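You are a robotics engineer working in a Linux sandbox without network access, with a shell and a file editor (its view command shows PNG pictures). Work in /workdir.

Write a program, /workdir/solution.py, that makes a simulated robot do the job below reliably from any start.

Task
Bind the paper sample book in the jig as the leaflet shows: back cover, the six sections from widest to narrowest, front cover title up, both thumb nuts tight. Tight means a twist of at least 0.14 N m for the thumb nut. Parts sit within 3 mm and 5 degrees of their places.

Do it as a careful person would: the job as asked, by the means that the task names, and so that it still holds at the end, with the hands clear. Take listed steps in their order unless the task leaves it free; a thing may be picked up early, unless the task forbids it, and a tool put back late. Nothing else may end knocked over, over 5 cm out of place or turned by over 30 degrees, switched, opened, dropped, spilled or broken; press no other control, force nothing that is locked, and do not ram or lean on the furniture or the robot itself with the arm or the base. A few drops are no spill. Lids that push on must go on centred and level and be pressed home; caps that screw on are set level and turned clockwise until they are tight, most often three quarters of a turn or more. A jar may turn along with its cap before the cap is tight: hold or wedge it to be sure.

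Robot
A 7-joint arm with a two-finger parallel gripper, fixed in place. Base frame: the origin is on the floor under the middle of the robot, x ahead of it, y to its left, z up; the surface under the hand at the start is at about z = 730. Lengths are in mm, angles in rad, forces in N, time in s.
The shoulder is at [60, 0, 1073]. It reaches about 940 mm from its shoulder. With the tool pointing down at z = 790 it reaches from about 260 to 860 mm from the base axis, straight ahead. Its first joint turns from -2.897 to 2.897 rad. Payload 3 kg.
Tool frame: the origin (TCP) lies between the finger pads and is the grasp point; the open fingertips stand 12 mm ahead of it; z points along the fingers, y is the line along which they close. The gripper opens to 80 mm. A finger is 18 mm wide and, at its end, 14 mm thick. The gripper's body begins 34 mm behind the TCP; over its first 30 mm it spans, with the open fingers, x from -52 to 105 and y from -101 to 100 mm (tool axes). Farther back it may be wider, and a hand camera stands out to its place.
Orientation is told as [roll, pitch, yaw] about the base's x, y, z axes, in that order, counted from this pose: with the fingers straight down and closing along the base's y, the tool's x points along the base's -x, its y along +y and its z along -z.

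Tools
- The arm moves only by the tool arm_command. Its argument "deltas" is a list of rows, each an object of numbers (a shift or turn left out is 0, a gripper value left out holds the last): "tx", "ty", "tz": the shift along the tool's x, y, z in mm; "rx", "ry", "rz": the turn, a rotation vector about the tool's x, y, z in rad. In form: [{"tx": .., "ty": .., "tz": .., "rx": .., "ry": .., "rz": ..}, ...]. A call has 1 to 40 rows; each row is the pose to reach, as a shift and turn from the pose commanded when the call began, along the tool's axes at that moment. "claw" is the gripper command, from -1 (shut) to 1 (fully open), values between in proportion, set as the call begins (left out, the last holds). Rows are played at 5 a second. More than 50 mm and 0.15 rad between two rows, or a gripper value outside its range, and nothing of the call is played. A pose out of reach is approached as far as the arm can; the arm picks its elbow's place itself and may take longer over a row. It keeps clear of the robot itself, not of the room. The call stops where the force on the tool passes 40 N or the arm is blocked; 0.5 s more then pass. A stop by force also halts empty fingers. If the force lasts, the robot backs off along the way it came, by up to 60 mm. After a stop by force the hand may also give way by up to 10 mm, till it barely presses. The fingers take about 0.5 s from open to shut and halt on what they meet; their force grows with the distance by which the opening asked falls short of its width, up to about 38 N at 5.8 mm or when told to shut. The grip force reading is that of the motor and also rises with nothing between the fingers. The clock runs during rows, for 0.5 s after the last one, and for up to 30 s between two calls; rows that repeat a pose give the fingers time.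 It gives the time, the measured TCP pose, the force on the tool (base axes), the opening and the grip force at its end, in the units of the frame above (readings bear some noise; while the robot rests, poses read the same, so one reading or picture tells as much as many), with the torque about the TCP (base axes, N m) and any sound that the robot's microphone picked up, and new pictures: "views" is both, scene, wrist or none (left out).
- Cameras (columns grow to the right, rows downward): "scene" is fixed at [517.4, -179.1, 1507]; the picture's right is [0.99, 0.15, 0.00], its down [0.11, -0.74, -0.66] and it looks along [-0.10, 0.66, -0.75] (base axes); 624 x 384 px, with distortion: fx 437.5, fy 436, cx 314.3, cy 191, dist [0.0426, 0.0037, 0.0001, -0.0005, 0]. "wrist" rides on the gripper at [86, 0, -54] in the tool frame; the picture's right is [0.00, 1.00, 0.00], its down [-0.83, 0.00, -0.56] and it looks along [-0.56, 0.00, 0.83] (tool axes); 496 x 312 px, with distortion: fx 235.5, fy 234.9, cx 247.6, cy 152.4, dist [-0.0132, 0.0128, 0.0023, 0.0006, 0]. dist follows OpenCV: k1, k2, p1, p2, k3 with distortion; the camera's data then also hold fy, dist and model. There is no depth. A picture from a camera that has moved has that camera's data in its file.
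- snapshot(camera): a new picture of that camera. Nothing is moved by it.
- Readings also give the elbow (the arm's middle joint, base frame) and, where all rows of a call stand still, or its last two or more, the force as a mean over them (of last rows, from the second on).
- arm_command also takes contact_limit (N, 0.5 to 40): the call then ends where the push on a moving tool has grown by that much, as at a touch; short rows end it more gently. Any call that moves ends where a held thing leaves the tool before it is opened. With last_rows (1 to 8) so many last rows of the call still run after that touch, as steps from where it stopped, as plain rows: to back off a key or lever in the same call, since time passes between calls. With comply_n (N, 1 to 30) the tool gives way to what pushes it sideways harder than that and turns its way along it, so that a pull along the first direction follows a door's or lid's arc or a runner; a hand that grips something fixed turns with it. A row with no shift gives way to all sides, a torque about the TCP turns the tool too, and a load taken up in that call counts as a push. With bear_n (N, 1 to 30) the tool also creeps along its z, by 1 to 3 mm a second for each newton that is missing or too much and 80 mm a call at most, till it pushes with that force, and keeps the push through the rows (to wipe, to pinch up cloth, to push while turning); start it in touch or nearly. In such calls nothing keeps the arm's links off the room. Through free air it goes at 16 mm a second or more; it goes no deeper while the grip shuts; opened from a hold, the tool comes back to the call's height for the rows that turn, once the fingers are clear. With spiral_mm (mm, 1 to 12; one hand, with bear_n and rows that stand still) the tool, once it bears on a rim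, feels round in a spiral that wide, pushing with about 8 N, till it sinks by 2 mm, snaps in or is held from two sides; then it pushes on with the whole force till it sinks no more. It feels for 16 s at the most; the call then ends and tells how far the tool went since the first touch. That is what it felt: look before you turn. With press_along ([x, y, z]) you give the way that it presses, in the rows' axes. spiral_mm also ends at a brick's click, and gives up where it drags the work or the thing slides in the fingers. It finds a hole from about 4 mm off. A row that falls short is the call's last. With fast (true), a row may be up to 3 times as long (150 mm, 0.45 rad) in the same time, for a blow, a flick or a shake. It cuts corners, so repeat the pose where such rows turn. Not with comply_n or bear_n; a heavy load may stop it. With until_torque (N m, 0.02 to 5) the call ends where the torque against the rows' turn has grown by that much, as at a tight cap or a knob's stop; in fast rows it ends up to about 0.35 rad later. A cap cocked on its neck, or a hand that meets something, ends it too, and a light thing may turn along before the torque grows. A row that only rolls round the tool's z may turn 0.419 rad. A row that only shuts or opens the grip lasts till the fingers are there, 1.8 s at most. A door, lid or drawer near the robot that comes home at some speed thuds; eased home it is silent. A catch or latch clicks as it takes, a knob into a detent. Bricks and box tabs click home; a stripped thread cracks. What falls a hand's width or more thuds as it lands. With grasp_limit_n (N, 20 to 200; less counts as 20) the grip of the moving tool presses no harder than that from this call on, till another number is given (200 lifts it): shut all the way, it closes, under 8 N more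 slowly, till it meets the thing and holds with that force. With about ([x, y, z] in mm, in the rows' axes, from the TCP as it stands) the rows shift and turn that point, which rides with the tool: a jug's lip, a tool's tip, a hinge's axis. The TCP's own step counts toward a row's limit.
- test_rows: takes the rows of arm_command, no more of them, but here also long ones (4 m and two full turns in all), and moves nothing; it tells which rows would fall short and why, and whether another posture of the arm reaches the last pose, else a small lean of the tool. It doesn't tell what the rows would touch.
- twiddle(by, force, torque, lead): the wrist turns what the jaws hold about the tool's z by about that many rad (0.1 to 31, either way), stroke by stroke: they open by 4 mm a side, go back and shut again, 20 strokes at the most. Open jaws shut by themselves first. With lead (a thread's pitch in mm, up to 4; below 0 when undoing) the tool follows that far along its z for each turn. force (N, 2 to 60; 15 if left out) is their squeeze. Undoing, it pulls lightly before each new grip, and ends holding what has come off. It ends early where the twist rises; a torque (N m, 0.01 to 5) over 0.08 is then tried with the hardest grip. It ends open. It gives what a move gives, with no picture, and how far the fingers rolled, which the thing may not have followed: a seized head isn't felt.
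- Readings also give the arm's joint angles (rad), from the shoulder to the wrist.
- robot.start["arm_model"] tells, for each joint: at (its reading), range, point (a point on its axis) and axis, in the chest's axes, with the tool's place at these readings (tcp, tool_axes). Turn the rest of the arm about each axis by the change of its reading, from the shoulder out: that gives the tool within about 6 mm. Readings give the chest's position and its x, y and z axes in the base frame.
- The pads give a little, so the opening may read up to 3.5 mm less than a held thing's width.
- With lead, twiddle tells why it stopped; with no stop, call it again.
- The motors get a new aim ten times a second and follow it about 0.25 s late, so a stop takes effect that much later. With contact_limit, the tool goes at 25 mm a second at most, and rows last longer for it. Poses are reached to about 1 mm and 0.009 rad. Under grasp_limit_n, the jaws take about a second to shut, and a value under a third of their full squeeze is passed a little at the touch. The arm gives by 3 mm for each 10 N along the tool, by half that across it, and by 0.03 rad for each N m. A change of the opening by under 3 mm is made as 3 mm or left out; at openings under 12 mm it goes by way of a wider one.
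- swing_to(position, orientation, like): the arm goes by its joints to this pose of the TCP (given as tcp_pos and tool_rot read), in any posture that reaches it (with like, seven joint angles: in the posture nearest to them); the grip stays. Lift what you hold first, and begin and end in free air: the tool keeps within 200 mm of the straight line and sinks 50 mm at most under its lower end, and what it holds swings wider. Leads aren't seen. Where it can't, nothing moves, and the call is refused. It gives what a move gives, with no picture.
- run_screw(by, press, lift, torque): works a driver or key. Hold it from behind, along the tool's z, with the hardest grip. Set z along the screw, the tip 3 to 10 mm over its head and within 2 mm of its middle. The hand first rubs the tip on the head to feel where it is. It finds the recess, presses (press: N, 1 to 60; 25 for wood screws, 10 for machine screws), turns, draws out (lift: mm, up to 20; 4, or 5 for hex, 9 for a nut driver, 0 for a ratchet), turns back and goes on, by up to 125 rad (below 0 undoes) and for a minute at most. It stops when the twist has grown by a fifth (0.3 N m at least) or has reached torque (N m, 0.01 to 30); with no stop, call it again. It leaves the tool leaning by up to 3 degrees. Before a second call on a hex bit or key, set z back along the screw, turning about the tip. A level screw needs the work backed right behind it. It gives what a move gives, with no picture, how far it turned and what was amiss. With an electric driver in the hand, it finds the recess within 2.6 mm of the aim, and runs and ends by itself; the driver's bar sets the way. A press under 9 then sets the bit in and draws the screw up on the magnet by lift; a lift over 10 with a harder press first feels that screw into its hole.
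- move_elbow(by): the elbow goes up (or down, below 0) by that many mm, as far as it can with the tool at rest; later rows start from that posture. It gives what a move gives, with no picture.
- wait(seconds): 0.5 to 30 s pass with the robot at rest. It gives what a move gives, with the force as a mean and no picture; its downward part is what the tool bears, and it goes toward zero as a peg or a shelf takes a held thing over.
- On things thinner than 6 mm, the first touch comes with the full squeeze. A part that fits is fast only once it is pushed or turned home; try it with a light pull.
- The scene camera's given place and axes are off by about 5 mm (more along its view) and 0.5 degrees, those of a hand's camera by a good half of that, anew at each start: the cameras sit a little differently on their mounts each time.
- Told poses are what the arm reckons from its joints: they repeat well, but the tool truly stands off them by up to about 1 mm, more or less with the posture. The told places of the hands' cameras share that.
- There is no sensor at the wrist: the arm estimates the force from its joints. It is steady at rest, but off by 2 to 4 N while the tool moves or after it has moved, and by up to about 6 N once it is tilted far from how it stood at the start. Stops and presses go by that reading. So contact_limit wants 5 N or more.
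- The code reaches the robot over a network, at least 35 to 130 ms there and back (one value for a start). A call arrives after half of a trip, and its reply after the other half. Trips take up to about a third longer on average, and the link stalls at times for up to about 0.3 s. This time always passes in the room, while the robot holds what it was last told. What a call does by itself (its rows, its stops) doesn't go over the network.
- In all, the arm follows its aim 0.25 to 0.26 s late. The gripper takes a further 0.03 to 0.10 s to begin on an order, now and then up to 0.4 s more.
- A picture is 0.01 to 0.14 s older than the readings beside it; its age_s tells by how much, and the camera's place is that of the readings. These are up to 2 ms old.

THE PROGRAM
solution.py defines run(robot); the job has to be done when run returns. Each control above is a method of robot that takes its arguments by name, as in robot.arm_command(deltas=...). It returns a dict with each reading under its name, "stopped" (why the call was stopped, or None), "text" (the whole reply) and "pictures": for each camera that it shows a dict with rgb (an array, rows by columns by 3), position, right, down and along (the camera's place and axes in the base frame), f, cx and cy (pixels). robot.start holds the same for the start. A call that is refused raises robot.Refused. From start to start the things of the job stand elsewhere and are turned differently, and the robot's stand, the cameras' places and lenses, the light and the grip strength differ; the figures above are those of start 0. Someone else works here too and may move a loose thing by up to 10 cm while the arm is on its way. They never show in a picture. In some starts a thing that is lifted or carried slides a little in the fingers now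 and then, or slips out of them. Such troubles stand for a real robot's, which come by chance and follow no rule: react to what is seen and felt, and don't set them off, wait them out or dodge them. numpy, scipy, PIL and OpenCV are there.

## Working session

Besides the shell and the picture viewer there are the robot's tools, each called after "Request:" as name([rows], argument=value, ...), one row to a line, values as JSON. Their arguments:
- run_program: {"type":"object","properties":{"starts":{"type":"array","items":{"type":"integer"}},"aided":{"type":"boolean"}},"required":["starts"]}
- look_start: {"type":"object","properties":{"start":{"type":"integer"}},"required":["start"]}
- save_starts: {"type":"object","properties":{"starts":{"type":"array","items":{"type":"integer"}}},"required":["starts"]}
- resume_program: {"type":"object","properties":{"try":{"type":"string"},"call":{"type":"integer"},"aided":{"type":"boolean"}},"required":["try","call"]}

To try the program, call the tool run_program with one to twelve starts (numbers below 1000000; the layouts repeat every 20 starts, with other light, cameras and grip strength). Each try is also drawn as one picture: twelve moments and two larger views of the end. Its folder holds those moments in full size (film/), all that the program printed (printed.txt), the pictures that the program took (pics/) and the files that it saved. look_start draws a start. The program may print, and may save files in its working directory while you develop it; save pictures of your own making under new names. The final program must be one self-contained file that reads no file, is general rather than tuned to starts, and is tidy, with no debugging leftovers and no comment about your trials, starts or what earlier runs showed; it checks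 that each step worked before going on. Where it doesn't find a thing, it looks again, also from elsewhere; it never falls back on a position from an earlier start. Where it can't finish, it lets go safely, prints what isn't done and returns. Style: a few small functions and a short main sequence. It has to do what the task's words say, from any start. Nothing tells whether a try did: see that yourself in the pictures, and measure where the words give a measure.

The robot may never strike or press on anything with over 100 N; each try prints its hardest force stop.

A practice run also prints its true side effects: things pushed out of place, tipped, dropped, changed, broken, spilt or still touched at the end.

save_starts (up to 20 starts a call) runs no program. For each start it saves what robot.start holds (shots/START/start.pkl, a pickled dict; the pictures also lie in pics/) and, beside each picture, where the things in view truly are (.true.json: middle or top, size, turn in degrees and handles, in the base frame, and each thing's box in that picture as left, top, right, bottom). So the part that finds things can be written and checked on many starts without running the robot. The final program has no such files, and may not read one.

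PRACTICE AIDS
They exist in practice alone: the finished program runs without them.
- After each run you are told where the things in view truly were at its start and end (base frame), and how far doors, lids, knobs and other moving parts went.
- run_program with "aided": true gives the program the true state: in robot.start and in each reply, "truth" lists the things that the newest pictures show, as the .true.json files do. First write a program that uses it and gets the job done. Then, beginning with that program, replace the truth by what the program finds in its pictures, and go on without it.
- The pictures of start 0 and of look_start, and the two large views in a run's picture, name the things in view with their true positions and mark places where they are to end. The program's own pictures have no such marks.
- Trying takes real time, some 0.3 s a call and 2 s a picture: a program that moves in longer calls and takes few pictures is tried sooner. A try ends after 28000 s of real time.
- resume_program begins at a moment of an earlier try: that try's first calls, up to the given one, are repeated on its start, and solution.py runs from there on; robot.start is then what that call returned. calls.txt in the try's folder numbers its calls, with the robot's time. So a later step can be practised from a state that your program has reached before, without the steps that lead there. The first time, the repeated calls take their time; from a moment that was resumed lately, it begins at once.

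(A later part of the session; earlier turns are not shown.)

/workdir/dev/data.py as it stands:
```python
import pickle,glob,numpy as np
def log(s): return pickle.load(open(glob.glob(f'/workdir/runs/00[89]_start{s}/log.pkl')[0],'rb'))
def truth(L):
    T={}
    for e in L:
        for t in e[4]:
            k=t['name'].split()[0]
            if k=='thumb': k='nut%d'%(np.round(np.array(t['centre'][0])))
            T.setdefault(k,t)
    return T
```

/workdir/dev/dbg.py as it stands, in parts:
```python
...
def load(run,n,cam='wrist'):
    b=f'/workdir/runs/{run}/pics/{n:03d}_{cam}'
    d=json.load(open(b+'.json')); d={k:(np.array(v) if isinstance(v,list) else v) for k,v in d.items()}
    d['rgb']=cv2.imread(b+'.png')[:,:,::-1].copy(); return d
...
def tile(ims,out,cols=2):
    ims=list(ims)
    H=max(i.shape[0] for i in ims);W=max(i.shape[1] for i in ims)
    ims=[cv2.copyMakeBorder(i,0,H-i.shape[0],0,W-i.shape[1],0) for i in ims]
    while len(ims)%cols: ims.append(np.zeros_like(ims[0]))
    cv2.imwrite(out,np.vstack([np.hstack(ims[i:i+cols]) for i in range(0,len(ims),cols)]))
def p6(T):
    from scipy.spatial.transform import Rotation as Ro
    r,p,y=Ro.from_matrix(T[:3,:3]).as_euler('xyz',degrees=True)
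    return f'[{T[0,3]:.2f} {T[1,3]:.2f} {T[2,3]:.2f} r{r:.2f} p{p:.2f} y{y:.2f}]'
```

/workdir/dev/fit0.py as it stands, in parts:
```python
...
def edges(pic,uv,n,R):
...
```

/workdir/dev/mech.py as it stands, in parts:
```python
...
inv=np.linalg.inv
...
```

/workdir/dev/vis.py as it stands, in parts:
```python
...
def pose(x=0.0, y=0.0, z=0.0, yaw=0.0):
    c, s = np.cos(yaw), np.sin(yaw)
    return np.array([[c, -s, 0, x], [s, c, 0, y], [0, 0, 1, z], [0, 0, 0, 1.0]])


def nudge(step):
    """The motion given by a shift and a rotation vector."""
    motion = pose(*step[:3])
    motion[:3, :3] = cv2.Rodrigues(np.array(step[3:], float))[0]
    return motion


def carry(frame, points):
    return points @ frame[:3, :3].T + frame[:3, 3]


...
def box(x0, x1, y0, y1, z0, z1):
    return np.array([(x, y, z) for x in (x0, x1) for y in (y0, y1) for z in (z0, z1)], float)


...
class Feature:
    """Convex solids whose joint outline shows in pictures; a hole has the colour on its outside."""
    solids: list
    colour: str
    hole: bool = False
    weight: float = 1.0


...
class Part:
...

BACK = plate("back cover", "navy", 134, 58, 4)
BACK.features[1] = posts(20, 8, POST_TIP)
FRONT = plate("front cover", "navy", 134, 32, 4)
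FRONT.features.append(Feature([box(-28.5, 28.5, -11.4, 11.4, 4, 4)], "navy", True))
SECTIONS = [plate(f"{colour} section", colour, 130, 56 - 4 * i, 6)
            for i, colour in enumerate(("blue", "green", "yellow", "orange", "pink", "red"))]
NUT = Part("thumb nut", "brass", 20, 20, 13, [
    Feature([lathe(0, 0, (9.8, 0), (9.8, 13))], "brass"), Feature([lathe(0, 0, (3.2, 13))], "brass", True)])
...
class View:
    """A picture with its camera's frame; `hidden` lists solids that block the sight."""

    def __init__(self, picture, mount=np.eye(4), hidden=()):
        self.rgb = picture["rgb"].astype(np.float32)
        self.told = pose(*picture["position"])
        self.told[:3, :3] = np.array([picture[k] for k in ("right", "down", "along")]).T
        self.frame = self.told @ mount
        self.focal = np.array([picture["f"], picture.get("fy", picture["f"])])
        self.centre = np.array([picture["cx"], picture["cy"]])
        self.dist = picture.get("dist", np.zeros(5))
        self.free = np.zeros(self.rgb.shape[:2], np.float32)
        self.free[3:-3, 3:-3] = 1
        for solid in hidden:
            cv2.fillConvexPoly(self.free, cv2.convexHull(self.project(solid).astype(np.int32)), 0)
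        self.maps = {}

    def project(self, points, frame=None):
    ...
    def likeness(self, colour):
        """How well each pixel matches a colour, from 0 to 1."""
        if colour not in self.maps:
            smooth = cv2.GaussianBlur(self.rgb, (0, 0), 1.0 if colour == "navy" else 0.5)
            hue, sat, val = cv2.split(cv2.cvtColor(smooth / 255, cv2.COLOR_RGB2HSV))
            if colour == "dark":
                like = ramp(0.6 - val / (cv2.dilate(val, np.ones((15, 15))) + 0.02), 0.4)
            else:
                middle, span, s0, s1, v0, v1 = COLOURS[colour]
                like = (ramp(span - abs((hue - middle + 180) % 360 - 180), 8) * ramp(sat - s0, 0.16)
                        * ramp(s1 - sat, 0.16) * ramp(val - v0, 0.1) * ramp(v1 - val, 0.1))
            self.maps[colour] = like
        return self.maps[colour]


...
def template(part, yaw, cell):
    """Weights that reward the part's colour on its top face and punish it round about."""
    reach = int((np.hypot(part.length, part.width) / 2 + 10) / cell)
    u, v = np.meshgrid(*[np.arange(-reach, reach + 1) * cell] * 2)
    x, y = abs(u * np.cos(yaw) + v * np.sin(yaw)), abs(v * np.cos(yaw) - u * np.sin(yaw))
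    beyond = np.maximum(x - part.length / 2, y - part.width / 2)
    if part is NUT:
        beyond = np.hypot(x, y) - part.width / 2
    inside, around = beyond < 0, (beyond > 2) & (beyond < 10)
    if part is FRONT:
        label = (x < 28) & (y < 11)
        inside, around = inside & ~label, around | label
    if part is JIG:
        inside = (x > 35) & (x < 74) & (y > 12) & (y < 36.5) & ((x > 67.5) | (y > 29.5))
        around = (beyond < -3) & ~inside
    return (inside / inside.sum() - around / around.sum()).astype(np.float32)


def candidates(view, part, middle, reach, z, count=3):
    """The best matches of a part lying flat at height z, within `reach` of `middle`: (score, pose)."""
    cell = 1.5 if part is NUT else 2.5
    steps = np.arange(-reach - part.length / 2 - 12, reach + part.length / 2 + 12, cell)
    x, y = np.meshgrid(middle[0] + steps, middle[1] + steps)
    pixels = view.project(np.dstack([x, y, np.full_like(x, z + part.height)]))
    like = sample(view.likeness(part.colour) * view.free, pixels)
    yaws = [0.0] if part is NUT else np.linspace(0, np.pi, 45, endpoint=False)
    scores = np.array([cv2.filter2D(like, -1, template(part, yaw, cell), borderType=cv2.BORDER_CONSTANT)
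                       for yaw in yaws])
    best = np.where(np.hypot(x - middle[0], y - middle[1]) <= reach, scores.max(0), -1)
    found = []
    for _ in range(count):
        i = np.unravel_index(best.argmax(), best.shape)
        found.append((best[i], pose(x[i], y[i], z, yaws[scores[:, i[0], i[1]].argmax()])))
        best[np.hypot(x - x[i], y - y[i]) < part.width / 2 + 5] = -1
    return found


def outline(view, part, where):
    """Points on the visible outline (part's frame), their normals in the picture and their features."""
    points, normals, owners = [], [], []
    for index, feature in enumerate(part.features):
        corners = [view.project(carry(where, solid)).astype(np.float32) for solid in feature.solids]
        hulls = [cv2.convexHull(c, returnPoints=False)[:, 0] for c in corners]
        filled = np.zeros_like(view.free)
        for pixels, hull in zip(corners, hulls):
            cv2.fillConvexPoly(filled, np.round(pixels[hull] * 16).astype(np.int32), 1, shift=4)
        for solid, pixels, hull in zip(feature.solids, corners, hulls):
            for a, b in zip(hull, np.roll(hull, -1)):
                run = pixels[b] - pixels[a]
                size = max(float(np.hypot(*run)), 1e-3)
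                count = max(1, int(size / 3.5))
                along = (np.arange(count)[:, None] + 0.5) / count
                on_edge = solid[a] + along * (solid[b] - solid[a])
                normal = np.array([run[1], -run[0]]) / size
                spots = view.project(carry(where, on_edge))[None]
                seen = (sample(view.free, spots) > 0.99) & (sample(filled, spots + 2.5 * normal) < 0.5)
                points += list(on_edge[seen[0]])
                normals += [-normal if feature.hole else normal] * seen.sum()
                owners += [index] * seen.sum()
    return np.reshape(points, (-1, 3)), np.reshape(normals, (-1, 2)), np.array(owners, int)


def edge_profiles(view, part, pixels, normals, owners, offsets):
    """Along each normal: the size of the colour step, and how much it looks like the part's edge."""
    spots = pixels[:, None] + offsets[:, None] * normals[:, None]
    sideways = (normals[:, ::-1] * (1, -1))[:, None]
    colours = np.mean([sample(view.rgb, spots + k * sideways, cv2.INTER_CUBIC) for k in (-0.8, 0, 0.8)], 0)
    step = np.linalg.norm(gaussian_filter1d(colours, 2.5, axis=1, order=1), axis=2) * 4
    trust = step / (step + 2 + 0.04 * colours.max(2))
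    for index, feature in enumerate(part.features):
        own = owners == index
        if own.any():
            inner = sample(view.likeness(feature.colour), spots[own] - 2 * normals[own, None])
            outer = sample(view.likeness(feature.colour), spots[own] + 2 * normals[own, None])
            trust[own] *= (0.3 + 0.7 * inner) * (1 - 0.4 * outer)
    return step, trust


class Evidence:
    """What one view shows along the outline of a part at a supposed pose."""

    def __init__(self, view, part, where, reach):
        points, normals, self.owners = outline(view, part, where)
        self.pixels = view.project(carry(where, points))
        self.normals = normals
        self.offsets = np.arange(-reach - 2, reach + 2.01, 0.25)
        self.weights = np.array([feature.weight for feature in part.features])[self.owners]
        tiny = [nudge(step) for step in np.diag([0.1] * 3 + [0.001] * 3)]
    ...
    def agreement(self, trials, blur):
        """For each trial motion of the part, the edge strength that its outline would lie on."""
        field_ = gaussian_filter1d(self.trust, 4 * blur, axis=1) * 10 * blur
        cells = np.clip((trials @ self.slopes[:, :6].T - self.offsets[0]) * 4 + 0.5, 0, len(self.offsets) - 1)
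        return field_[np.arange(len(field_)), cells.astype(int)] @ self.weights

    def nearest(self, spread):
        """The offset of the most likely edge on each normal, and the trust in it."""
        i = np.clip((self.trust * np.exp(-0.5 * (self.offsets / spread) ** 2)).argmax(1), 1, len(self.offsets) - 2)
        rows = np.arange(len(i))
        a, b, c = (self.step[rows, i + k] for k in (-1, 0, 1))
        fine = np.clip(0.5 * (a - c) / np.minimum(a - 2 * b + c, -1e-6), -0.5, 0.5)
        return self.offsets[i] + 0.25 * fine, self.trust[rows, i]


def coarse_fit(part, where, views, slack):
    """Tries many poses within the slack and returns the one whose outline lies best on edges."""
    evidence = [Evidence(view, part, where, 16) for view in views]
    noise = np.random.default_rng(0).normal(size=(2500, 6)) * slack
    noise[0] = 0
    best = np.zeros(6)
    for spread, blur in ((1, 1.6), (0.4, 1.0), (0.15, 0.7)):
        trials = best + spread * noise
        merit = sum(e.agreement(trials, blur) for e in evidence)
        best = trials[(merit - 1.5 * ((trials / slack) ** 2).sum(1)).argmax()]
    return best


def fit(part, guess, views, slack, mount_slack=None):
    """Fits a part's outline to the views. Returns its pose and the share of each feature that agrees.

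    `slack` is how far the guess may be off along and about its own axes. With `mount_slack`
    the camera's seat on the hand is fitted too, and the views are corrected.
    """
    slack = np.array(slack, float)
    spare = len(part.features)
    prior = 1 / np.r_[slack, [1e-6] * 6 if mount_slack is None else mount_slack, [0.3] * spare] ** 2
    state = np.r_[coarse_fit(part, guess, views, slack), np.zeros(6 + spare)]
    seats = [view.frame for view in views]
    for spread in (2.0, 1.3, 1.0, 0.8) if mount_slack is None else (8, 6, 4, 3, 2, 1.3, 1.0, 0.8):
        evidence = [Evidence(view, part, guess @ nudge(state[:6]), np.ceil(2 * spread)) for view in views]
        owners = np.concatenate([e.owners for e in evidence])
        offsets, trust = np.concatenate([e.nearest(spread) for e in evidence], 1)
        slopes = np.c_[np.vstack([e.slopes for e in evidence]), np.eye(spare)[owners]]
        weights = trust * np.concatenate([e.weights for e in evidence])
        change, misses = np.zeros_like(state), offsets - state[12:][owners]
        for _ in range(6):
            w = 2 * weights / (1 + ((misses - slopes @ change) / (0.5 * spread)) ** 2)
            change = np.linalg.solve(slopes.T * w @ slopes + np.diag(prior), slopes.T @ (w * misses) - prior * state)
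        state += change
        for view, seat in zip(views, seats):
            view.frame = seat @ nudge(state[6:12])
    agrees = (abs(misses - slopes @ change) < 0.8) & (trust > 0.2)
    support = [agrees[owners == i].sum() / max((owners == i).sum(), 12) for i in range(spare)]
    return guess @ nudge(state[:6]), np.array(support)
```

View /workdir/v/a.png

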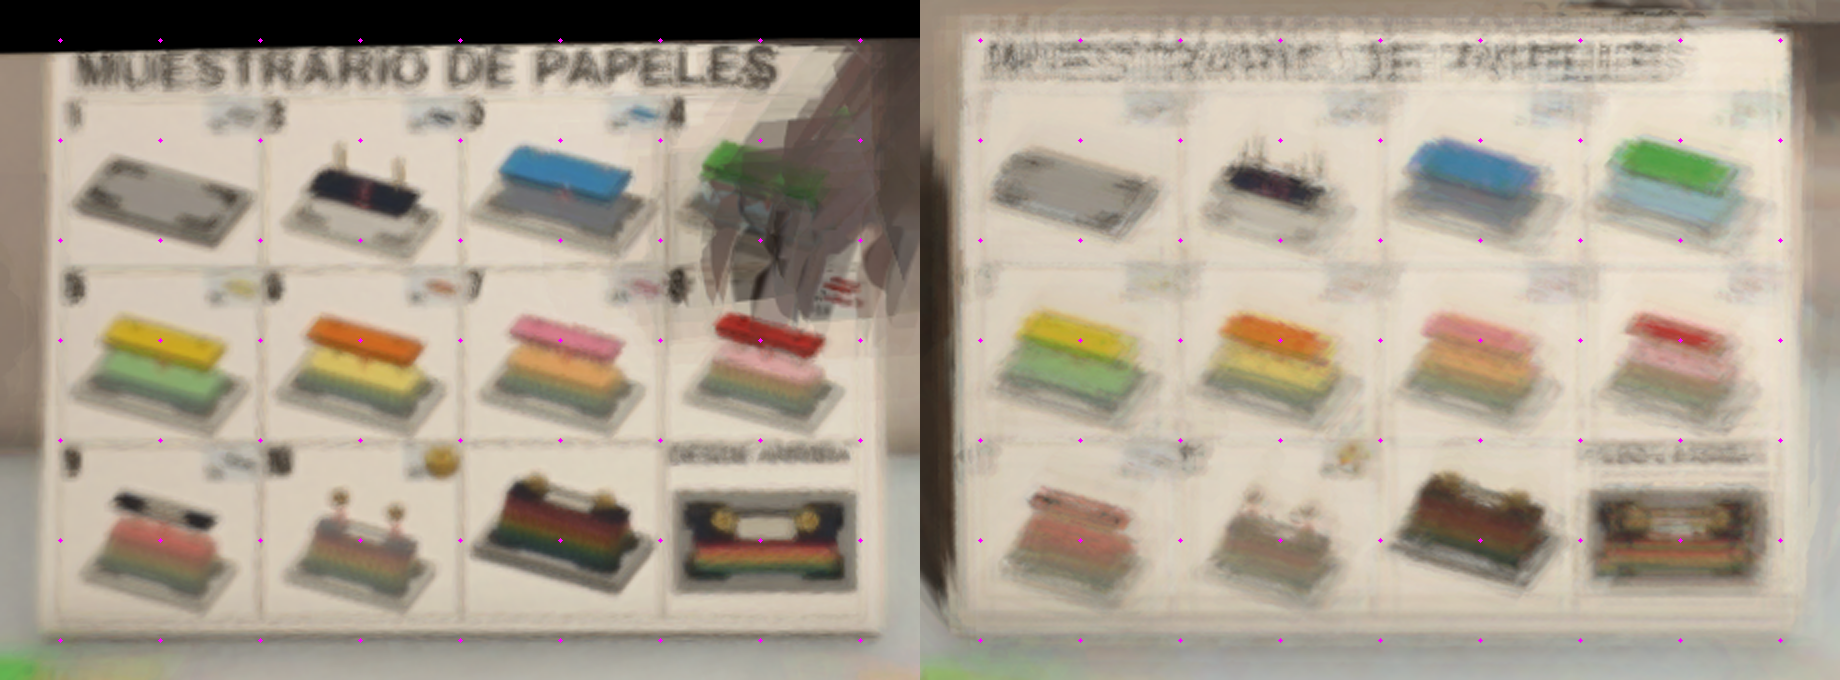

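```bash
cd /workdir/dev; cat > j1.py <<'E'
from data import *
from mech import *
import vis,dbg
np.set_printoptions(precision=2,suppress=True,linewidth=200)
def mk(e,mount=np.eye(4)):
    w=e[3]/2
    fingers=[carry(e[2],np.vstack([box(-10,10,w-1.5,w+15,-13,12),box(-12,12,w+6,w+27,30,36)])*(1,k,1)) for k in (1,-1)]
    return View(e[1],mount,fingers)
def jig(a=35.15,b=74.2,c=29.6,d=36.25,e=67.55,f=12.15,h=5):
    return Part("jig","dark",170,94,h,[Feature([bar*(sx,sy,1) for sx in (1,-1) for sy in (1,-1) for bar in (box(a,b,c,d,0,h),box(e,b,f,d,0,h))],"dark")])
if __name__=='__main__':
    data=[]
    for s in range(0,20,2):
        L=log(s);t=truth(L)['binding']
        g=pose(*t['centre'][:2],744,np.radians(t['yaw']))
        vs=[mk(e) for e in L[1:5]]
        w,su=fit(jig(),g,vs,[3,3,.2,.002,.002,.03],[4,4,4,.006,.006,.006])
        print(s,p6(inv(g)@w),su,p6(inv(vs[0].told)@vs[0].frame))
        data.append((vs,w))
    # linear refit of the dimensions
    p=dict(a=35.15,b=74.2,c=29.6,d=36.25,e=67.55,f=12.15,h=5)
    for it in range(3):
        rows=[];rhs=[]
        for k,(vs,w) in enumerate(data):
            J=jig(**p)
            for v in vs:
                pts,nm,ow=outline(v,J,w); ev=Evidence(v,J,w,2); d,t=ev.nearest(1.0)
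                cols=[]
                for key,ax in (('a',0),('b',0),('c',1),('d',1),('e',0),('f',1),('h',2)):
                    q=pts.copy(); on=abs(abs(pts[:,ax])-p[key])<1e-6; q[on,ax]+=0.1*np.sign(q[on,ax])
                    cols.append(((v.project(carry(w,q))-ev.pixels)*nm).sum(1)/0.1)
                A=np.zeros((len(d),8+12*len(data))); A[:,:7]=np.array(cols).T; A[:,7]=1; A[:,8+12*k:20+12*k]=ev.slopes
                ok=(t>0.3)&(abs(d)<1.2); rows.append(A[ok]); rhs.append(d[ok])
        A=np.vstack(rows);b=np.concatenate(rhs)
        pr=np.r_[[1e-3]*8,np.tile(0.1/np.array([3,3,.2,.002,.002,.03,4,4,4,.006,.006,.006])**2,len(data))]
        x=np.linalg.solve(A.T@A+np.diag(pr),A.T@b); print(x[:8],np.std(A@x-b))
        for i,k in enumerate(p): p[k]+=x[i]
        for k,(vs,w) in enumerate(data):
            data[k]=(vs,w@nudge(x[8+12*k:14+12*k]))
            for v in vs: v.frame=v.frame@nudge(x[14+12*k:20+12*k])
    print(p)
E
python3 j1.py; python3 - <<'E'
import pickle,cv2,numpy as np,dbg
L=pickle.load(open('/workdir/runs/006_start0/log.pkl','rb'))
print([e[0] for e in L])
ims=[]
for i,(x,y) in ((2,(248,150)),(3,(248,200)),(4,(248,240)),(6,(248,240)),(10,(248,240)),(len(L)-1,(248,160))):
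    im=L[i][1][:,:,::-1]; im=(255*(im/255.)**0.7).astype(np.uint8)
    ims.append(cv2.resize(im[max(0,y-100):y+70,x-85:x+85],None,fx=3.4,fy=3.4,interpolation=cv2.INTER_CUBIC))
dbg.tile(ims,'../v/a.png',3)
E
```

```text
0 [1.09 0.18 0.01 r0.05 p0.06 y-0.07] [0.98] [-0.47 -0.23 4.78 r-0.12 p0.20 y0.06]
2 [0.39 2.22 -0.02 r0.08 p-0.03 y-0.14] [0.97] [0.23 2.13 -4.71 r-0.06 p-0.09 y0.20]
4 [0.52 -1.73 0.01 r-0.05 p-0.06 y0.23] [0.98] [1.33 -4.27 2.14 r-0.44 p0.22 y0.14]
6 [1.43 0.23 0.00 r-0.00 p0.03 y-0.26] [0.99] [1.10 -2.36 -0.43 r-0.03 p-0.33 y0.13]
8 [-0.57 0.20 -0.00 r0.08 p-0.10 y0.37] [0.95] [3.68 -3.24 -4.46 r-0.27 p-0.26 y0.05]
10 [-1.21 -0.22 -0.00 r0.04 p0.05 y0.45] [0.93] [-2.40 -1.31 -2.04 r-0.38 p0.29 y-0.05]
12 [-0.73 1.15 0.00 r-0.00 p0.08 y-0.22] [0.99] [2.59 -0.96 1.23 r-0.29 p-0.01 y0.28]
14 [0.05 -2.45 0.00 r-0.10 p-0.03 y0.36] [0.95] [0.98 1.11 3.23 r-0.22 p-0.02 y-0.11]
16 [1.17 -1.36 0.01 r-0.05 p-0.06 y-0.47] [0.98] [-1.79 -0.38 3.17 r0.08 p-0.02 y-0.11]
18 [2.08 0.36 0.00 r-0.06 p0.04 y0.47] [0.93] [0.65 -0.80 -0.48 r-0.35 p-0.20 y-0.19]
[ 0.2   0.44  0.1   0.23  0.26  0.1  -1.23  0.  ] 0.2556324154278254
[ 0.03  0.02  0.02  0.01  0.03  0.01 -0.04  0.02] 0.2602490606183846
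[ 0.01  0.    0.    0.    0.    0.   -0.01  0.02] 0.26080775739961487
{'a': np.float64(35.3802799921402), 'b': np.float64(74.661244943782), 'c': np.float64(29.723134586853362), 'd': np.float64(36.48665201207934), 'e': np.float64(67.85216100841578), 'f': np.float64(12.266449861567025), 'h': np.float64(3.726915719272032)}
['posts', 'posts', 'nut', 'nut', 'held nut', 'held nut', 'on post', 'twiddled', 'twiddled', 'twiddled', 'twiddled', 'nut', 'nut', 'held nut', 'held nut', 'on post', 'twiddled', 'twiddled', 'twiddled', 'twiddled', 'end']
```

View /workdir/v/a.png

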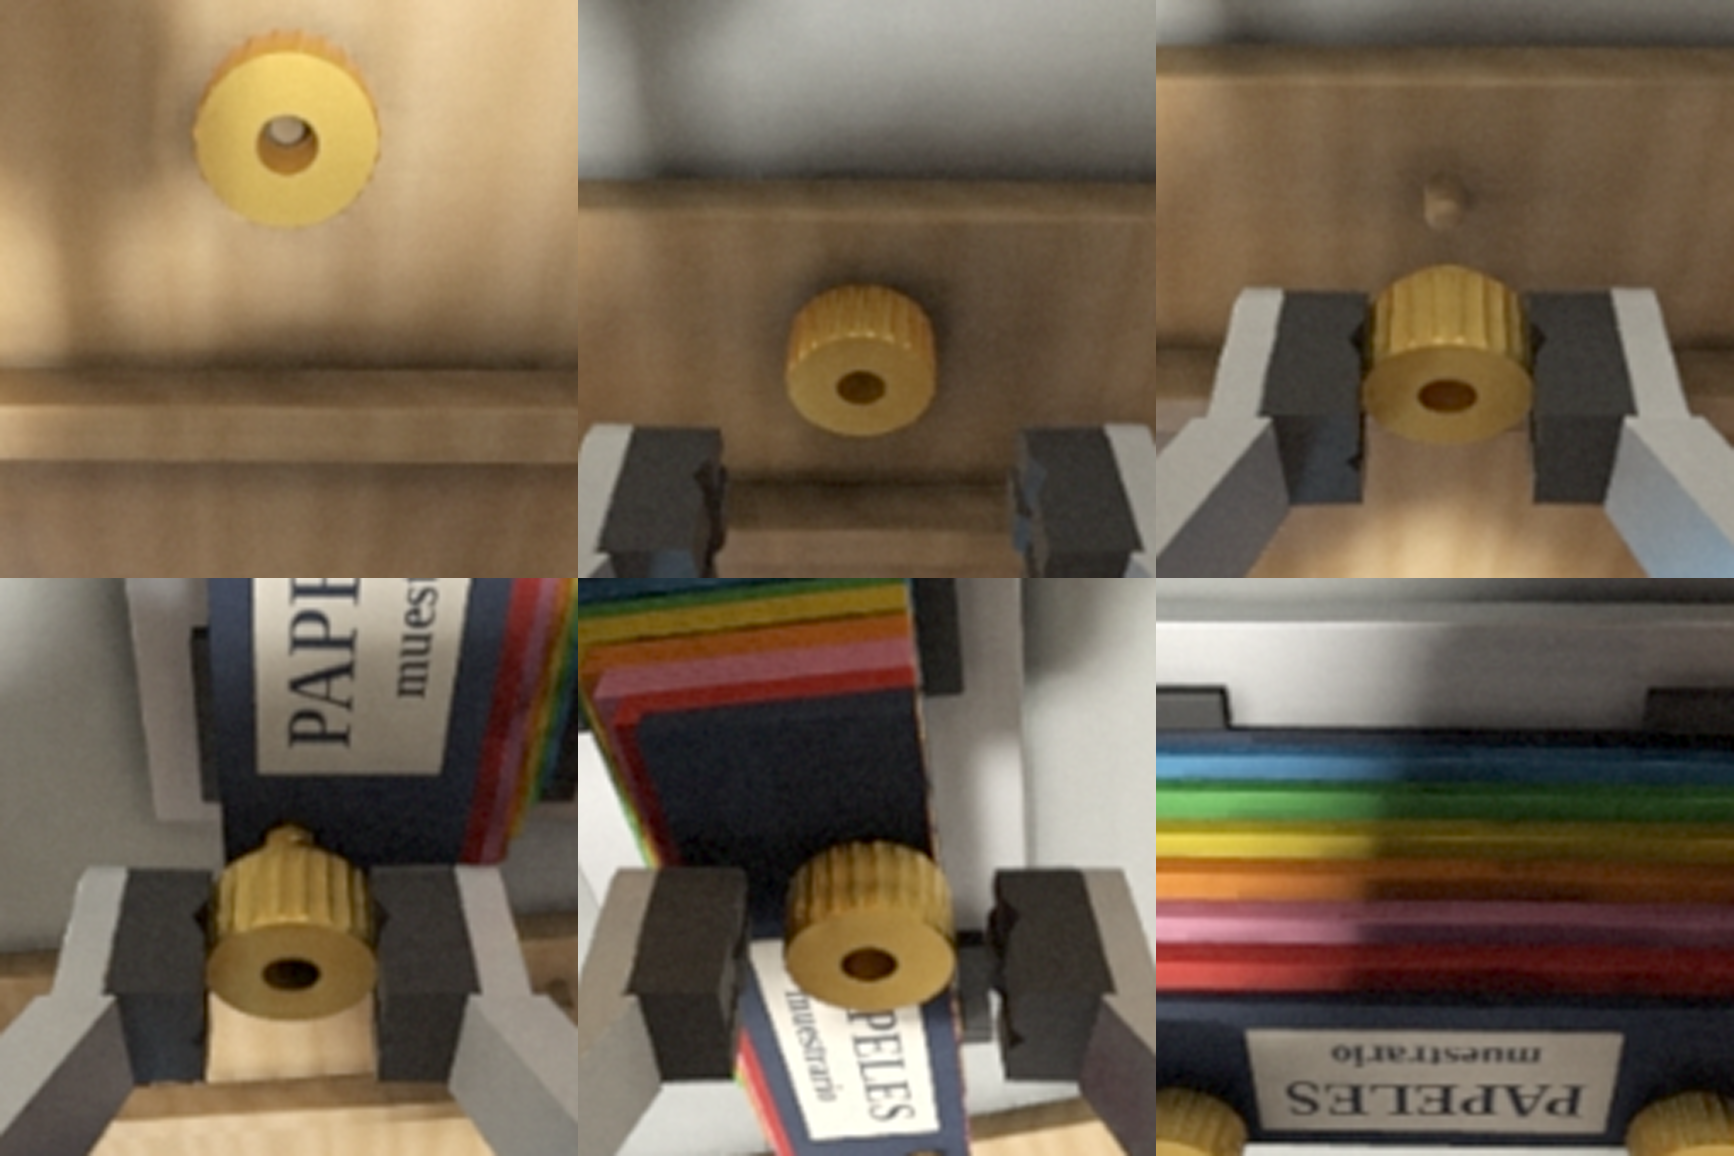

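```bash
mkdir -p /workdir/src; cd /workdir/src; cat > a_vision.py <<'E'
"""Binds the paper sample book: back cover, six sections, front cover, two thumb nuts.

Parts are found by colour and then measured by fitting their outlines to wrist pictures.
Poses are 4 x 4 frames with z up. A part's origin is the middle of its underside, and its y points to the spine.
"""
from dataclasses import dataclass

import cv2
import numpy as np
from numpy.linalg import inv, norm
from scipy.ndimage import gaussian_filter1d
from scipy.spatial.transform import Rotation

TABLE, BOARD_TOP, JIG_FLOOR, RAIL_TOP = 730.0, 739.0, 744.0, 749.0
POST_X, POST_Y, POST_TIP = 40.0, 20.0, 53.0
SPINE_TO_HOLE = 9.0
LEAFLET_LEAN = 0.49

SHOULDER = np.array([60.0, 0.0, 0.0])
REACH = 782.0  # from the shoulder's axis, with the hand upright
TRAVEL_Z = 835.0  # held parts pass over the posts
FINGERTIP = 12.0
FINGER_ROOM = 24.0
TORQUE = 0.25
TRIES = 8

# hue, half its range, least and most saturation, least and most brightness
COLOURS = {
    "blue": (203, 15, 0.33, 2, 0.18, 2),
    "green": (110, 32, 0.33, 2, 0.1, 2),
    "yellow": (53, 13, 0.52, 2, 0.15, 2),
    "orange": (27, 14, 0.58, 2, 0.2, 2),
    "pink": (342, 27, 0.13, 0.58, 0.25, 2),
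    "red": (3, 12, 0.56, 2, 0.15, 2),
    "navy": (230, 35, 0.08, 2, -1, 0.6),
    "brass": (40, 18, 0.56, 2, 0.12, 2),
}
# where the leaflet shows each colour: across from its middle, and up from its foot
LEAFLET_PRINTS = {"blue": (53, 235), "green": (151, 235), "yellow": (-148, 150), "orange": (-47, 150),
                  "pink": (53, 151), "red": (154, 152), "navy": (-48, 224)}


class Setback(Exception):
    """A step went wrong and may be tried again."""


class Unfinished(Exception):
    """The job can't go on."""


# Geometry

def pose(x=0.0, y=0.0, z=0.0, yaw=0.0):
    c, s = np.cos(yaw), np.sin(yaw)
    return np.array([[c, -s, 0, x], [s, c, 0, y], [0, 0, 1, z], [0, 0, 0, 1.0]])


def nudge(step):
    """The motion given by a shift and a rotation vector."""
    motion = pose(*step[:3])
    motion[:3, :3] = cv2.Rodrigues(np.array(step[3:], float))[0]
    return motion


def step_to(start, end):
    motion = inv(start) @ end
    return np.r_[motion[:3, 3], Rotation.from_matrix(motion[:3, :3]).as_rotvec()]


def pitch(angle):
    return nudge([0, 0, 0, 0, angle, 0])


def up(frame, height):
    return pose(z=height) @ frame


def carry(frame, points):
    return points @ frame[:3, :3].T + frame[:3, 3]


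def wrap(angle):
    return (angle + np.pi) % (2 * np.pi) - np.pi


def heading(frame):
    return np.arctan2(-frame[0, 1], frame[1, 1])


def levelled(frame, z):
    return pose(*frame[:2, 3], z, heading(frame))


def polar(frame):
    """Distance and bearing from the shoulder's axis."""
    x, y, _ = frame[:3, 3] - SHOULDER
    return np.hypot(x, y), np.arctan2(y, x)


def facing(radius, bearing, z):
    return pose(*SHOULDER[:2], z, bearing) @ pose(radius)


def twist(hand):
    """How far the last joint is from the middle of its range."""
    return wrap(heading(hand) - polar(hand)[1] - np.pi / 4)


def box(x0, x1, y0, y1, z0, z1):
    return np.array([(x, y, z) for x in (x0, x1) for y in (y0, y1) for z in (z0, z1)], float)


def lathe(x, y, *rings):
    a = np.linspace(0, 2 * np.pi, 24, endpoint=False)
    return np.vstack([np.c_[x + r * np.cos(a), y + r * np.sin(a), np.full(24, z)] for r, z in rings])


# The things

@dataclass(eq=False)
class Feature:
    """Convex solids whose joint outline shows in pictures; a hole has the colour on its outside."""
    solids: list
    colour: str
    hole: bool = False
    weight: float = 1.0


@dataclass(eq=False)
class Part:
    name: str
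    colour: str
    length: float
    width: float
    height: float
    features: list

    @property
    def body(self):
        return box(-self.length / 2, self.length / 2, -self.width / 2, self.width / 2, 0, self.height)


def plate(name, colour, length, width, height):
    holes = [lathe(x, width / 2 - SPINE_TO_HOLE, (3.65, height)) for x in (-POST_X, POST_X)]
    part = Part(name, colour, length, width, height, [])
    part.features = [Feature([part.body], colour), Feature(holes, colour, True, 2)]
    return part


def posts(above, places=((-POST_X, POST_Y), (POST_X, POST_Y))):
    rods = [lathe(x, y, (3, above), (3, POST_TIP - 1.2), (2, POST_TIP)) for x, y in places]
    return Part("posts", "brass", 6, 6, POST_TIP, [Feature(rods, "brass")])


BACK = plate("back cover", "navy", 134, 58, 4)
BACK.features[1] = posts(8).features[0]
FRONT = plate("front cover", "navy", 134, 32, 4)
FRONT.features.append(Feature([box(-28.5, 28.5, -11.4, 11.4, 4, 4)], "navy", True))
SECTIONS = [plate(f"{colour} section", colour, 130, 56 - 4 * i, 6)
            for i, colour in enumerate(("blue", "green", "yellow", "orange", "pink", "red"))]
LAYERS = [BACK, *SECTIONS, FRONT]
NUT = Part("thumb nut", "brass", 20, 20, 13, [
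    Feature([lathe(0, 0, (9.7, 2.5), (9.7, 13))], "brass"), Feature([lathe(0, 0, (3.2, 13))], "brass", True)])
JIG = Part("jig", "dark", 170, 94, 4, [Feature(
    [bar * (sx, sy, 1) for sx in (1, -1) for sy in (1, -1)
     for bar in (box(35.3, 74.55, 29.7, 36.4, 0, 4), box(67.8, 74.55, 12.25, 36.4, 0, 4))], "dark")])


def place_of(part):
    """A layer's pose in the book."""
    level = sum(layer.height for layer in LAYERS[:LAYERS.index(part)])
    return pose(0, (BACK.width - part.width) / 2, level)


def on_leaflet(across, upward):
    return across, upward * np.sin(LEAFLET_LEAN), upward * np.cos(LEAFLET_LEAN)


# Seeing

def ramp(value, soft):
    return np.clip(0.5 + value / soft, 0, 1)


def sample(image, pixels, how=cv2.INTER_LINEAR):
    pixels = pixels.astype(np.float32)
    return cv2.remap(image, pixels[..., 0], pixels[..., 1], how)


class View:
    """A picture with its camera's frame; `hidden` lists solids that block the sight."""

    def __init__(self, picture, mount=np.eye(4), hidden=()):
        self.picture, self.mount, self.hidden = picture, mount, list(hidden)
        self.rgb = picture["rgb"].astype(np.float32)
        self.told = pose(*picture["position"])
        self.told[:3, :3] = np.array([picture[k] for k in ("right", "down", "along")]).T
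        self.frame = self.told @ mount
        self.free = np.zeros(self.rgb.shape[:2], np.float32)
        self.free[3:-3, 3:-3] = 1
        for solid in hidden:
            cv2.fillConvexPoly(self.free, cv2.convexHull(self.project(solid).astype(np.int32)), 0)
        self.maps = {}

    def without(self, solids):
        return View(self.picture, self.mount, self.hidden + list(solids))

    def project(self, points, frame=None):
        frame, lens = self.frame if frame is None else frame, self.picture
        local = (points - frame[:3, 3]) @ frame[:3, :3]
        x, y = np.moveaxis(np.clip(local[..., :2] / np.maximum(local[..., 2:], 1), -30, 30), -1, 0)
        k1, k2, p1, p2, k3 = lens.get("dist", np.zeros(5))
        r2 = np.minimum(x * x + y * y, 2)
        gain = 1 + r2 * (k1 + r2 * (k2 + r2 * k3))
        bent = np.stack([x * gain + 2 * p1 * x * y + p2 * (r2 + 2 * x * x),
                         y * gain + 2 * p2 * x * y + p1 * (r2 + 2 * y * y)], -1)
        return bent * (lens["f"], lens.get("fy", lens["f"])) + (lens["cx"], lens["cy"])

    def likeness(self, colour):
        """How well each pixel matches a colour, from 0 to 1."""
        if colour not in self.maps:
            smooth = cv2.GaussianBlur(self.rgb, (0, 0), 1.0 if colour == "navy" else 0.5)
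            hue, sat, val = cv2.split(cv2.cvtColor(smooth / 255, cv2.COLOR_RGB2HSV))
            if colour == "dark":
                like = ramp(0.6 - val / (cv2.dilate(val, np.ones((15, 15))) + 0.02), 0.4)
            else:
                middle, span, s0, s1, v0, v1 = COLOURS[colour]
                like = (ramp(span - abs((hue - middle + 180) % 360 - 180), 8) * ramp(sat - s0, 0.16)
                        * ramp(s1 - sat, 0.16) * ramp(val - v0, 0.1) * ramp(v1 - val, 0.1))
            self.maps[colour] = like
        return self.maps[colour]


def find_leaflet(view, ahead):
    """Matches the leaflet's coloured prints near the frame `ahead`. Returns a score and the middle of its foot."""
    blurred = {c: cv2.GaussianBlur(view.likeness(c) * view.free, (0, 0), 2) for c in LEAFLET_PRINTS}
    best = 0.0, ahead
    for reach, cell, swing in ((300, 8, 0.8), (16, 2, 0.06)):
        middle, steps = best[1], np.arange(-reach, reach + 1, cell)
        grid = np.dstack([*np.meshgrid(steps, steps), np.zeros((len(steps), len(steps)))])
        for yaw in np.linspace(-swing, swing, 33):
            frame = middle @ pose(yaw=yaw)
            score = np.mean([sample(blurred[c], view.project(carry(frame, grid + on_leaflet(u + k, h - k / 4))))
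                             for c, (u, h) in LEAFLET_PRINTS.items() for k in (-20, 0, 20)], 0)
            i = np.unravel_index(score.argmax(), score.shape)
            best = max(best, (score[i], frame @ pose(*grid[i])), key=lambda match: match[0])
    return best


def template(part, yaw, cell):
    """Weights that reward the part's colour on its top face and punish it round about."""
    reach = int((np.hypot(part.length, part.width) / 2 + 10) / cell)
    u, v = np.meshgrid(*[np.arange(-reach, reach + 1) * cell] * 2)
    x, y = abs(u * np.cos(yaw) + v * np.sin(yaw)), abs(v * np.cos(yaw) - u * np.sin(yaw))
    beyond = np.maximum(x - part.length / 2, y - part.width / 2)
    if part is NUT:
        beyond = np.hypot(x, y) - part.width / 2
    inside, around = beyond < 0, (beyond > 2) & (beyond < 10)
    if part is FRONT:
        label = (x < 28) & (y < 11)
        inside, around = inside & ~label, around | label
    if part is JIG:
        inside = (x > 35) & (x < 74) & (y > 12) & (y < 36.5) & ((x > 67.5) | (y > 29.5))
        around = (beyond < -3) & ~inside
    return (inside / inside.sum() - around / around.sum()).astype(np.float32)


def candidates(view, part, middle, reach, z, count):
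    """The best matches of a part lying flat at height z, within `reach` of `middle`: (score, pose)."""
    cell = 1.5 if part is NUT else 2.5
    steps = np.arange(-reach - part.length / 2 - 12, reach + part.length / 2 + 12, cell)
    x, y = np.meshgrid(middle[0, 3] + steps, middle[1, 3] + steps)
    pixels = view.project(np.dstack([x, y, np.full_like(x, z + part.height)]))
    like = sample(view.likeness(part.colour) * view.free, pixels)
    yaws = [0.0] if part is NUT else np.linspace(0, np.pi, 45, endpoint=False)
    scores = np.array([cv2.filter2D(like, -1, template(part, yaw, cell), borderType=cv2.BORDER_CONSTANT)
                       for yaw in yaws])
    best = np.where(np.hypot(x - middle[0, 3], y - middle[1, 3]) <= reach, scores.max(0), -1)
    found = []
    while len(found) < count and best.max() > 0.2:
        i = np.unravel_index(best.argmax(), best.shape)
        found.append((best[i], pose(x[i], y[i], z, yaws[scores[:, i[0], i[1]].argmax()])))
        best[np.hypot(x - x[i], y - y[i]) < part.length / 2 + 5] = -1
    return found


def outline(view, part, where):
    """Points on the visible outline (part's frame), their normals in the picture and their features."""
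    points, normals, owners = [], [], []
    for index, feature in enumerate(part.features):
        corners = [view.project(carry(where, solid)).astype(np.float32) for solid in feature.solids]
        hulls = [cv2.convexHull(c, returnPoints=False)[:, 0] for c in corners]
        filled = np.zeros_like(view.free)
        for pixels, hull in zip(corners, hulls):
            cv2.fillConvexPoly(filled, np.round(pixels[hull] * 16).astype(np.int32), 1, shift=4)
        for solid, pixels, hull in zip(feature.solids, corners, hulls):
            for a, b in zip(hull, np.roll(hull, -1)):
                run = pixels[b] - pixels[a]
                size = max(float(np.hypot(*run)), 1e-3)
                count = int(np.clip(size / 3.5, 1, 150))
                along = (np.arange(count)[:, None] + 0.5) / count
                on_edge = solid[a] + along * (solid[b] - solid[a])
                normal = np.array([run[1], -run[0]]) / size
                spots = view.project(carry(where, on_edge))[None]
                seen = (sample(view.free, spots) > 0.99) & (sample(filled, spots + 2.5 * normal) < 0.5)
                points += list(on_edge[seen[0]])
                normals += [-normal if feature.hole else normal] * seen.sum()
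                owners += [index] * seen.sum()
    return np.reshape(points, (-1, 3)), np.reshape(normals, (-1, 2)), np.array(owners, int)


def edge_profiles(view, part, pixels, normals, owners, offsets):
    """Along each normal: the size of the colour step, and how much it looks like the part's edge."""
    spots = pixels[:, None] + offsets[:, None] * normals[:, None]
    sideways = (normals[:, ::-1] * (1, -1))[:, None]
    colours = np.mean([sample(view.rgb, spots + k * sideways, cv2.INTER_CUBIC) for k in (-0.8, 0, 0.8)], 0)
    step = norm(gaussian_filter1d(colours, 2.5, axis=1, order=1), axis=2) * 4
    trust = step / (step + 2 + 0.04 * colours.max(2))
    for index, feature in enumerate(part.features):
        own = owners == index
        if own.any():
            inner = sample(view.likeness(feature.colour), spots[own] - 2 * normals[own, None])
            outer = sample(view.likeness(feature.colour), spots[own] + 2 * normals[own, None])
            trust[own] *= (0.3 + 0.7 * inner) * (1 - 0.4 * outer)
    return step, trust


class Evidence:
    """What one view shows along the outline of a part at a supposed pose."""

    def __init__(self, view, part, where, reach):
        points, normals, self.owners = outline(view, part, where)
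        self.pixels = view.project(carry(where, points))
        self.offsets = np.arange(-reach - 2, reach + 2.01, 0.25)
        self.weights = np.array([feature.weight for feature in part.features])[self.owners]
        sizes = [0.1] * 3 + [0.001] * 3
        tiny = [nudge(step) for step in np.diag(sizes)]
        moved = [view.project(carry(where @ t, points)) for t in tiny]
        moved += [view.project(carry(where, points), view.frame @ t) for t in tiny]
        self.slopes = ((np.array(moved) - self.pixels) * normals).sum(2).T / (sizes * 2)
        self.step = self.trust = np.zeros((0, len(self.offsets)))
        if len(points):
            self.step, self.trust = edge_profiles(view, part, self.pixels, normals, self.owners, self.offsets)
        self.trust[:, 1:-1] *= (self.step[:, 1:-1] >= self.step[:, :-2]) & (self.step[:, 1:-1] > self.step[:, 2:])
        self.trust[:, abs(self.offsets) > reach] = 0

    def agreement(self, trials, blur):
        """For each trial motion of the part, the edge strength that its outline would lie on."""
        strength = gaussian_filter1d(self.trust, 4 * blur, axis=1) * 10 * blur
        cells = np.clip((trials @ self.slopes[:, :6].T - self.offsets[0]) * 4 + 0.5, 0, len(self.offsets) - 1)
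        return strength[np.arange(len(strength)), cells.astype(int)] @ self.weights

    def nearest(self, spread):
        """The offset of the most likely edge on each normal, and the trust in it."""
        i = np.clip((self.trust * np.exp(-0.5 * (self.offsets / spread) ** 2)).argmax(1), 1, len(self.offsets) - 2)
        rows = np.arange(len(i))
        a, b, c = (self.step[rows, i + k] for k in (-1, 0, 1))
        fine = np.clip(0.5 * (a - c) / np.minimum(a - 2 * b + c, -1e-6), -0.5, 0.5)
        return self.offsets[i] + 0.25 * fine, self.trust[rows, i]


def coarse_fit(part, where, views, slack):
    """Tries many poses within the slack and returns the one whose outline lies best on edges."""
    evidence = [Evidence(view, part, where, 16) for view in views]
    noise = np.random.default_rng(0).normal(size=(2500, 6)) * slack
    noise[0] = 0
    best = np.zeros(6)
    for spread, blur in ((1, 1.6), (0.4, 1.0), (0.15, 0.7)):
        trials = best + spread * noise
        merit = sum(e.agreement(trials, blur) for e in evidence)
        best = trials[(merit - 1.5 * ((trials / slack) ** 2).sum(1)).argmax()]
    return best


def fit(part, guess, views, slack, mount_slack=None):
    """Fits a part's outline to the views. Returns its pose and the share of each feature that agrees.

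    `slack` is how far the guess may be off along and about its own axes. With `mount_slack`
    the camera's seat on the hand is fitted too, and the views are corrected.
    """
    slack = np.array(slack, float)
    spare = len(part.features)
    prior = 1 / np.r_[slack, [1e-6] * 6 if mount_slack is None else mount_slack, [0.3] * spare] ** 2
    state = np.r_[coarse_fit(part, guess, views, slack), np.zeros(6 + spare)]
    seats = [view.frame for view in views]
    for spread in (2.0, 1.3, 1.0, 0.8) if mount_slack is None else (8, 6, 4, 3, 2, 1.3, 1.0, 0.8):
        evidence = [Evidence(view, part, guess @ nudge(state[:6]), np.ceil(2 * spread)) for view in views]
        owners = np.concatenate([e.owners for e in evidence])
        offsets, trust = np.concatenate([e.nearest(spread) for e in evidence], 1)
        slopes = np.c_[np.vstack([e.slopes for e in evidence]), np.eye(spare)[owners]]
        weights = trust * np.concatenate([e.weights for e in evidence])
        change, misses = np.zeros_like(state), offsets - state[12:][owners]
        for _ in range(6):
            w = 2 * weights / (1 + ((misses - slopes @ change) / (0.5 * spread)) ** 2)
            change = np.linalg.solve(slopes.T * w @ slopes + np.diag(prior), slopes.T @ (w * misses) - prior * state)
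        state += change
        for view, seat in zip(views, seats):
            view.frame = seat @ nudge(state[6:12])
    agrees = (abs(misses - slopes @ change) < 0.8) & (trust > 0.2)
    support = [agrees[owners == i].sum() / max((owners == i).sum(), 12) for i in range(spare)]
    return guess @ nudge(state[:6]), np.array(support)
E
cd ../dev; cat > v2.py <<'E'
import sys; sys.path.insert(0,'/workdir/src')
from a_vision import *
import a_vision as V
from data import log,truth
import dbg,pickle,time
from dbg import p6
np.set_printoptions(precision=2,suppress=True,linewidth=200)
def mk(e,mount=np.eye(4)):
    w=e[3]/2
    fingers=[carry(e[2],np.vstack([box(-10,10,w-1.5,w+15,-13,12),box(-12,12,w+6,w+27,30,36)])*(1,k,1)) for k in (1,-1)]
    return View(e[1],mount,fingers)
E
cat > l2.py <<'E'
from v2 import *
M={}
for s in range(20):
    L=log(s);T=truth(L);t=T['sample']
    lf=pose(*t['centre'][:2],730,np.radians(t['yaw']))@pose(0,-96.5)
    j=T['binding']; g=pose(*j['centre'][:2],744,np.radians(j['yaw']))
    vs=[mk(e) for e in L[1:5]]
    w,su=fit(JIG,g,vs,[3,3,.2,.002,.002,.03],[4,4,4,.006,.006,.006]); M[s]=inv(vs[0].told)@vs[0].frame
    r,b=polar(g); ahead=facing(r+180,b,TABLE)@pose(yaw=-np.pi/2)
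    t0=time.time()
    out=[]
    for v in (mk(L[0]),mk(L[0],M[s]),View(pickle.load(open(f'../shots/{s}/start.pkl','rb'))['pictures']['scene'])):
        sc,f=find_leaflet(v,ahead); d=step_to(lf,f); out.append(f'{sc:.2f} {d[0]:.0f} {d[1]:.0f} {np.degrees(d[5]):.1f}')
    print(s,su,' | '.join(out),'none: %.2f'%find_leaflet(mk(L[3]),ahead)[0],round(time.time()-t0,1))
pickle.dump(M,open('mounts.pkl','wb'))
E
python3 l2.py
```

```text
0 [0.99] 0.69 2 2 0.7 | 0.71 1 -2 0.7 | 0.64 -5 6 1.0 none: 0.14 1.2
1 [0.95] 0.50 -3 -2 0.9 | 0.53 -1 2 2.2 | 0.72 -7 27 0.4 none: 0.10 1.2
2 [0.99] 0.58 2 -7 0.9 | 0.59 4 7 1.6 | 0.69 -16 -15 0.5 none: 0.09 1.2
3 [0.96] 0.70 4 -4 1.3 | 0.71 4 0 0.5 | 0.65 -2 2 0.3 none: 0.12 1.2
4 [0.99] 0.56 2 5 1.8 | 0.64 -2 -1 0.1 | 0.66 -1 19 1.4 none: 0.09 1.2
5 [1.] 0.47 -2 -18 -0.5 | 0.55 -2 -2 0.5 | 0.71 -1 2 0.5 none: 0.10 1.2
6 [0.99] 0.68 -3 8 1.4 | 0.67 -2 2 -0.4 | 0.60 1 -4 0.3 none: 0.14 1.2
7 [0.94] 0.53 6 -12 0.5 | 0.60 2 -1 1.3 | 0.69 -0 1 -0.2 none: 0.13 1.2
8 [0.96] 0.64 -1 -0 1.4 | 0.65 -1 2 1.4 | 0.60 18 24 2.3 none: 0.10 1.2
9 [0.99] 0.54 -0 -17 -0.0 | 0.57 2 -5 -1.5 | 0.70 -6 12 0.2 none: 0.12 1.2
10 [0.97] 0.50 -3 -4 1.5 | 0.52 -3 2 1.2 | 0.63 9 18 1.0 none: 0.10 1.2
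11 [0.95] 0.56 -3 2 -0.2 | 0.55 -1 -7 -0.0 | 0.66 11 15 0.2 none: 0.14 1.2
12 [0.99] 0.47 2 -1 0.1 | 0.50 -2 1 -0.7 | 0.67 6 13 0.3 none: 0.10 1.3
13 [0.94] 0.67 0 4 0.0 | 0.65 -4 3 -0.2 | 0.71 -6 4 0.5 none: 0.10 1.2
14 [0.98] 0.52 2 -4 0.3 | 0.53 -2 2 0.3 | 0.69 -14 -2 0.1 none: 0.07 1.2
15 [0.98] 0.55 -0 3 0.2 | 0.55 -1 -1 0.3 | 0.70 -10 9 0.2 none: 0.14 1.3
16 [0.99] 0.56 -2 1 0.6 | 0.54 -1 -5 0.6 | 0.75 -8 -1 0.3 none: 0.14 1.2
17 [0.99] 0.54 5 12 2.1 | 0.55 -1 8 1.0 | 0.62 -12 -0 0.8 none: 0.14 1.2
18 [0.96] 0.46 -1 -4 0.8 | 0.47 -1 4 1.0 | 0.74 3 -1 0.5 none: 0.08 1.2
19 [1.] 0.47 -2 -9 -0.8 | 0.48 -2 -1 -0.4 | 0.63 -6 1 0.9 none: 0.09 1.2
```

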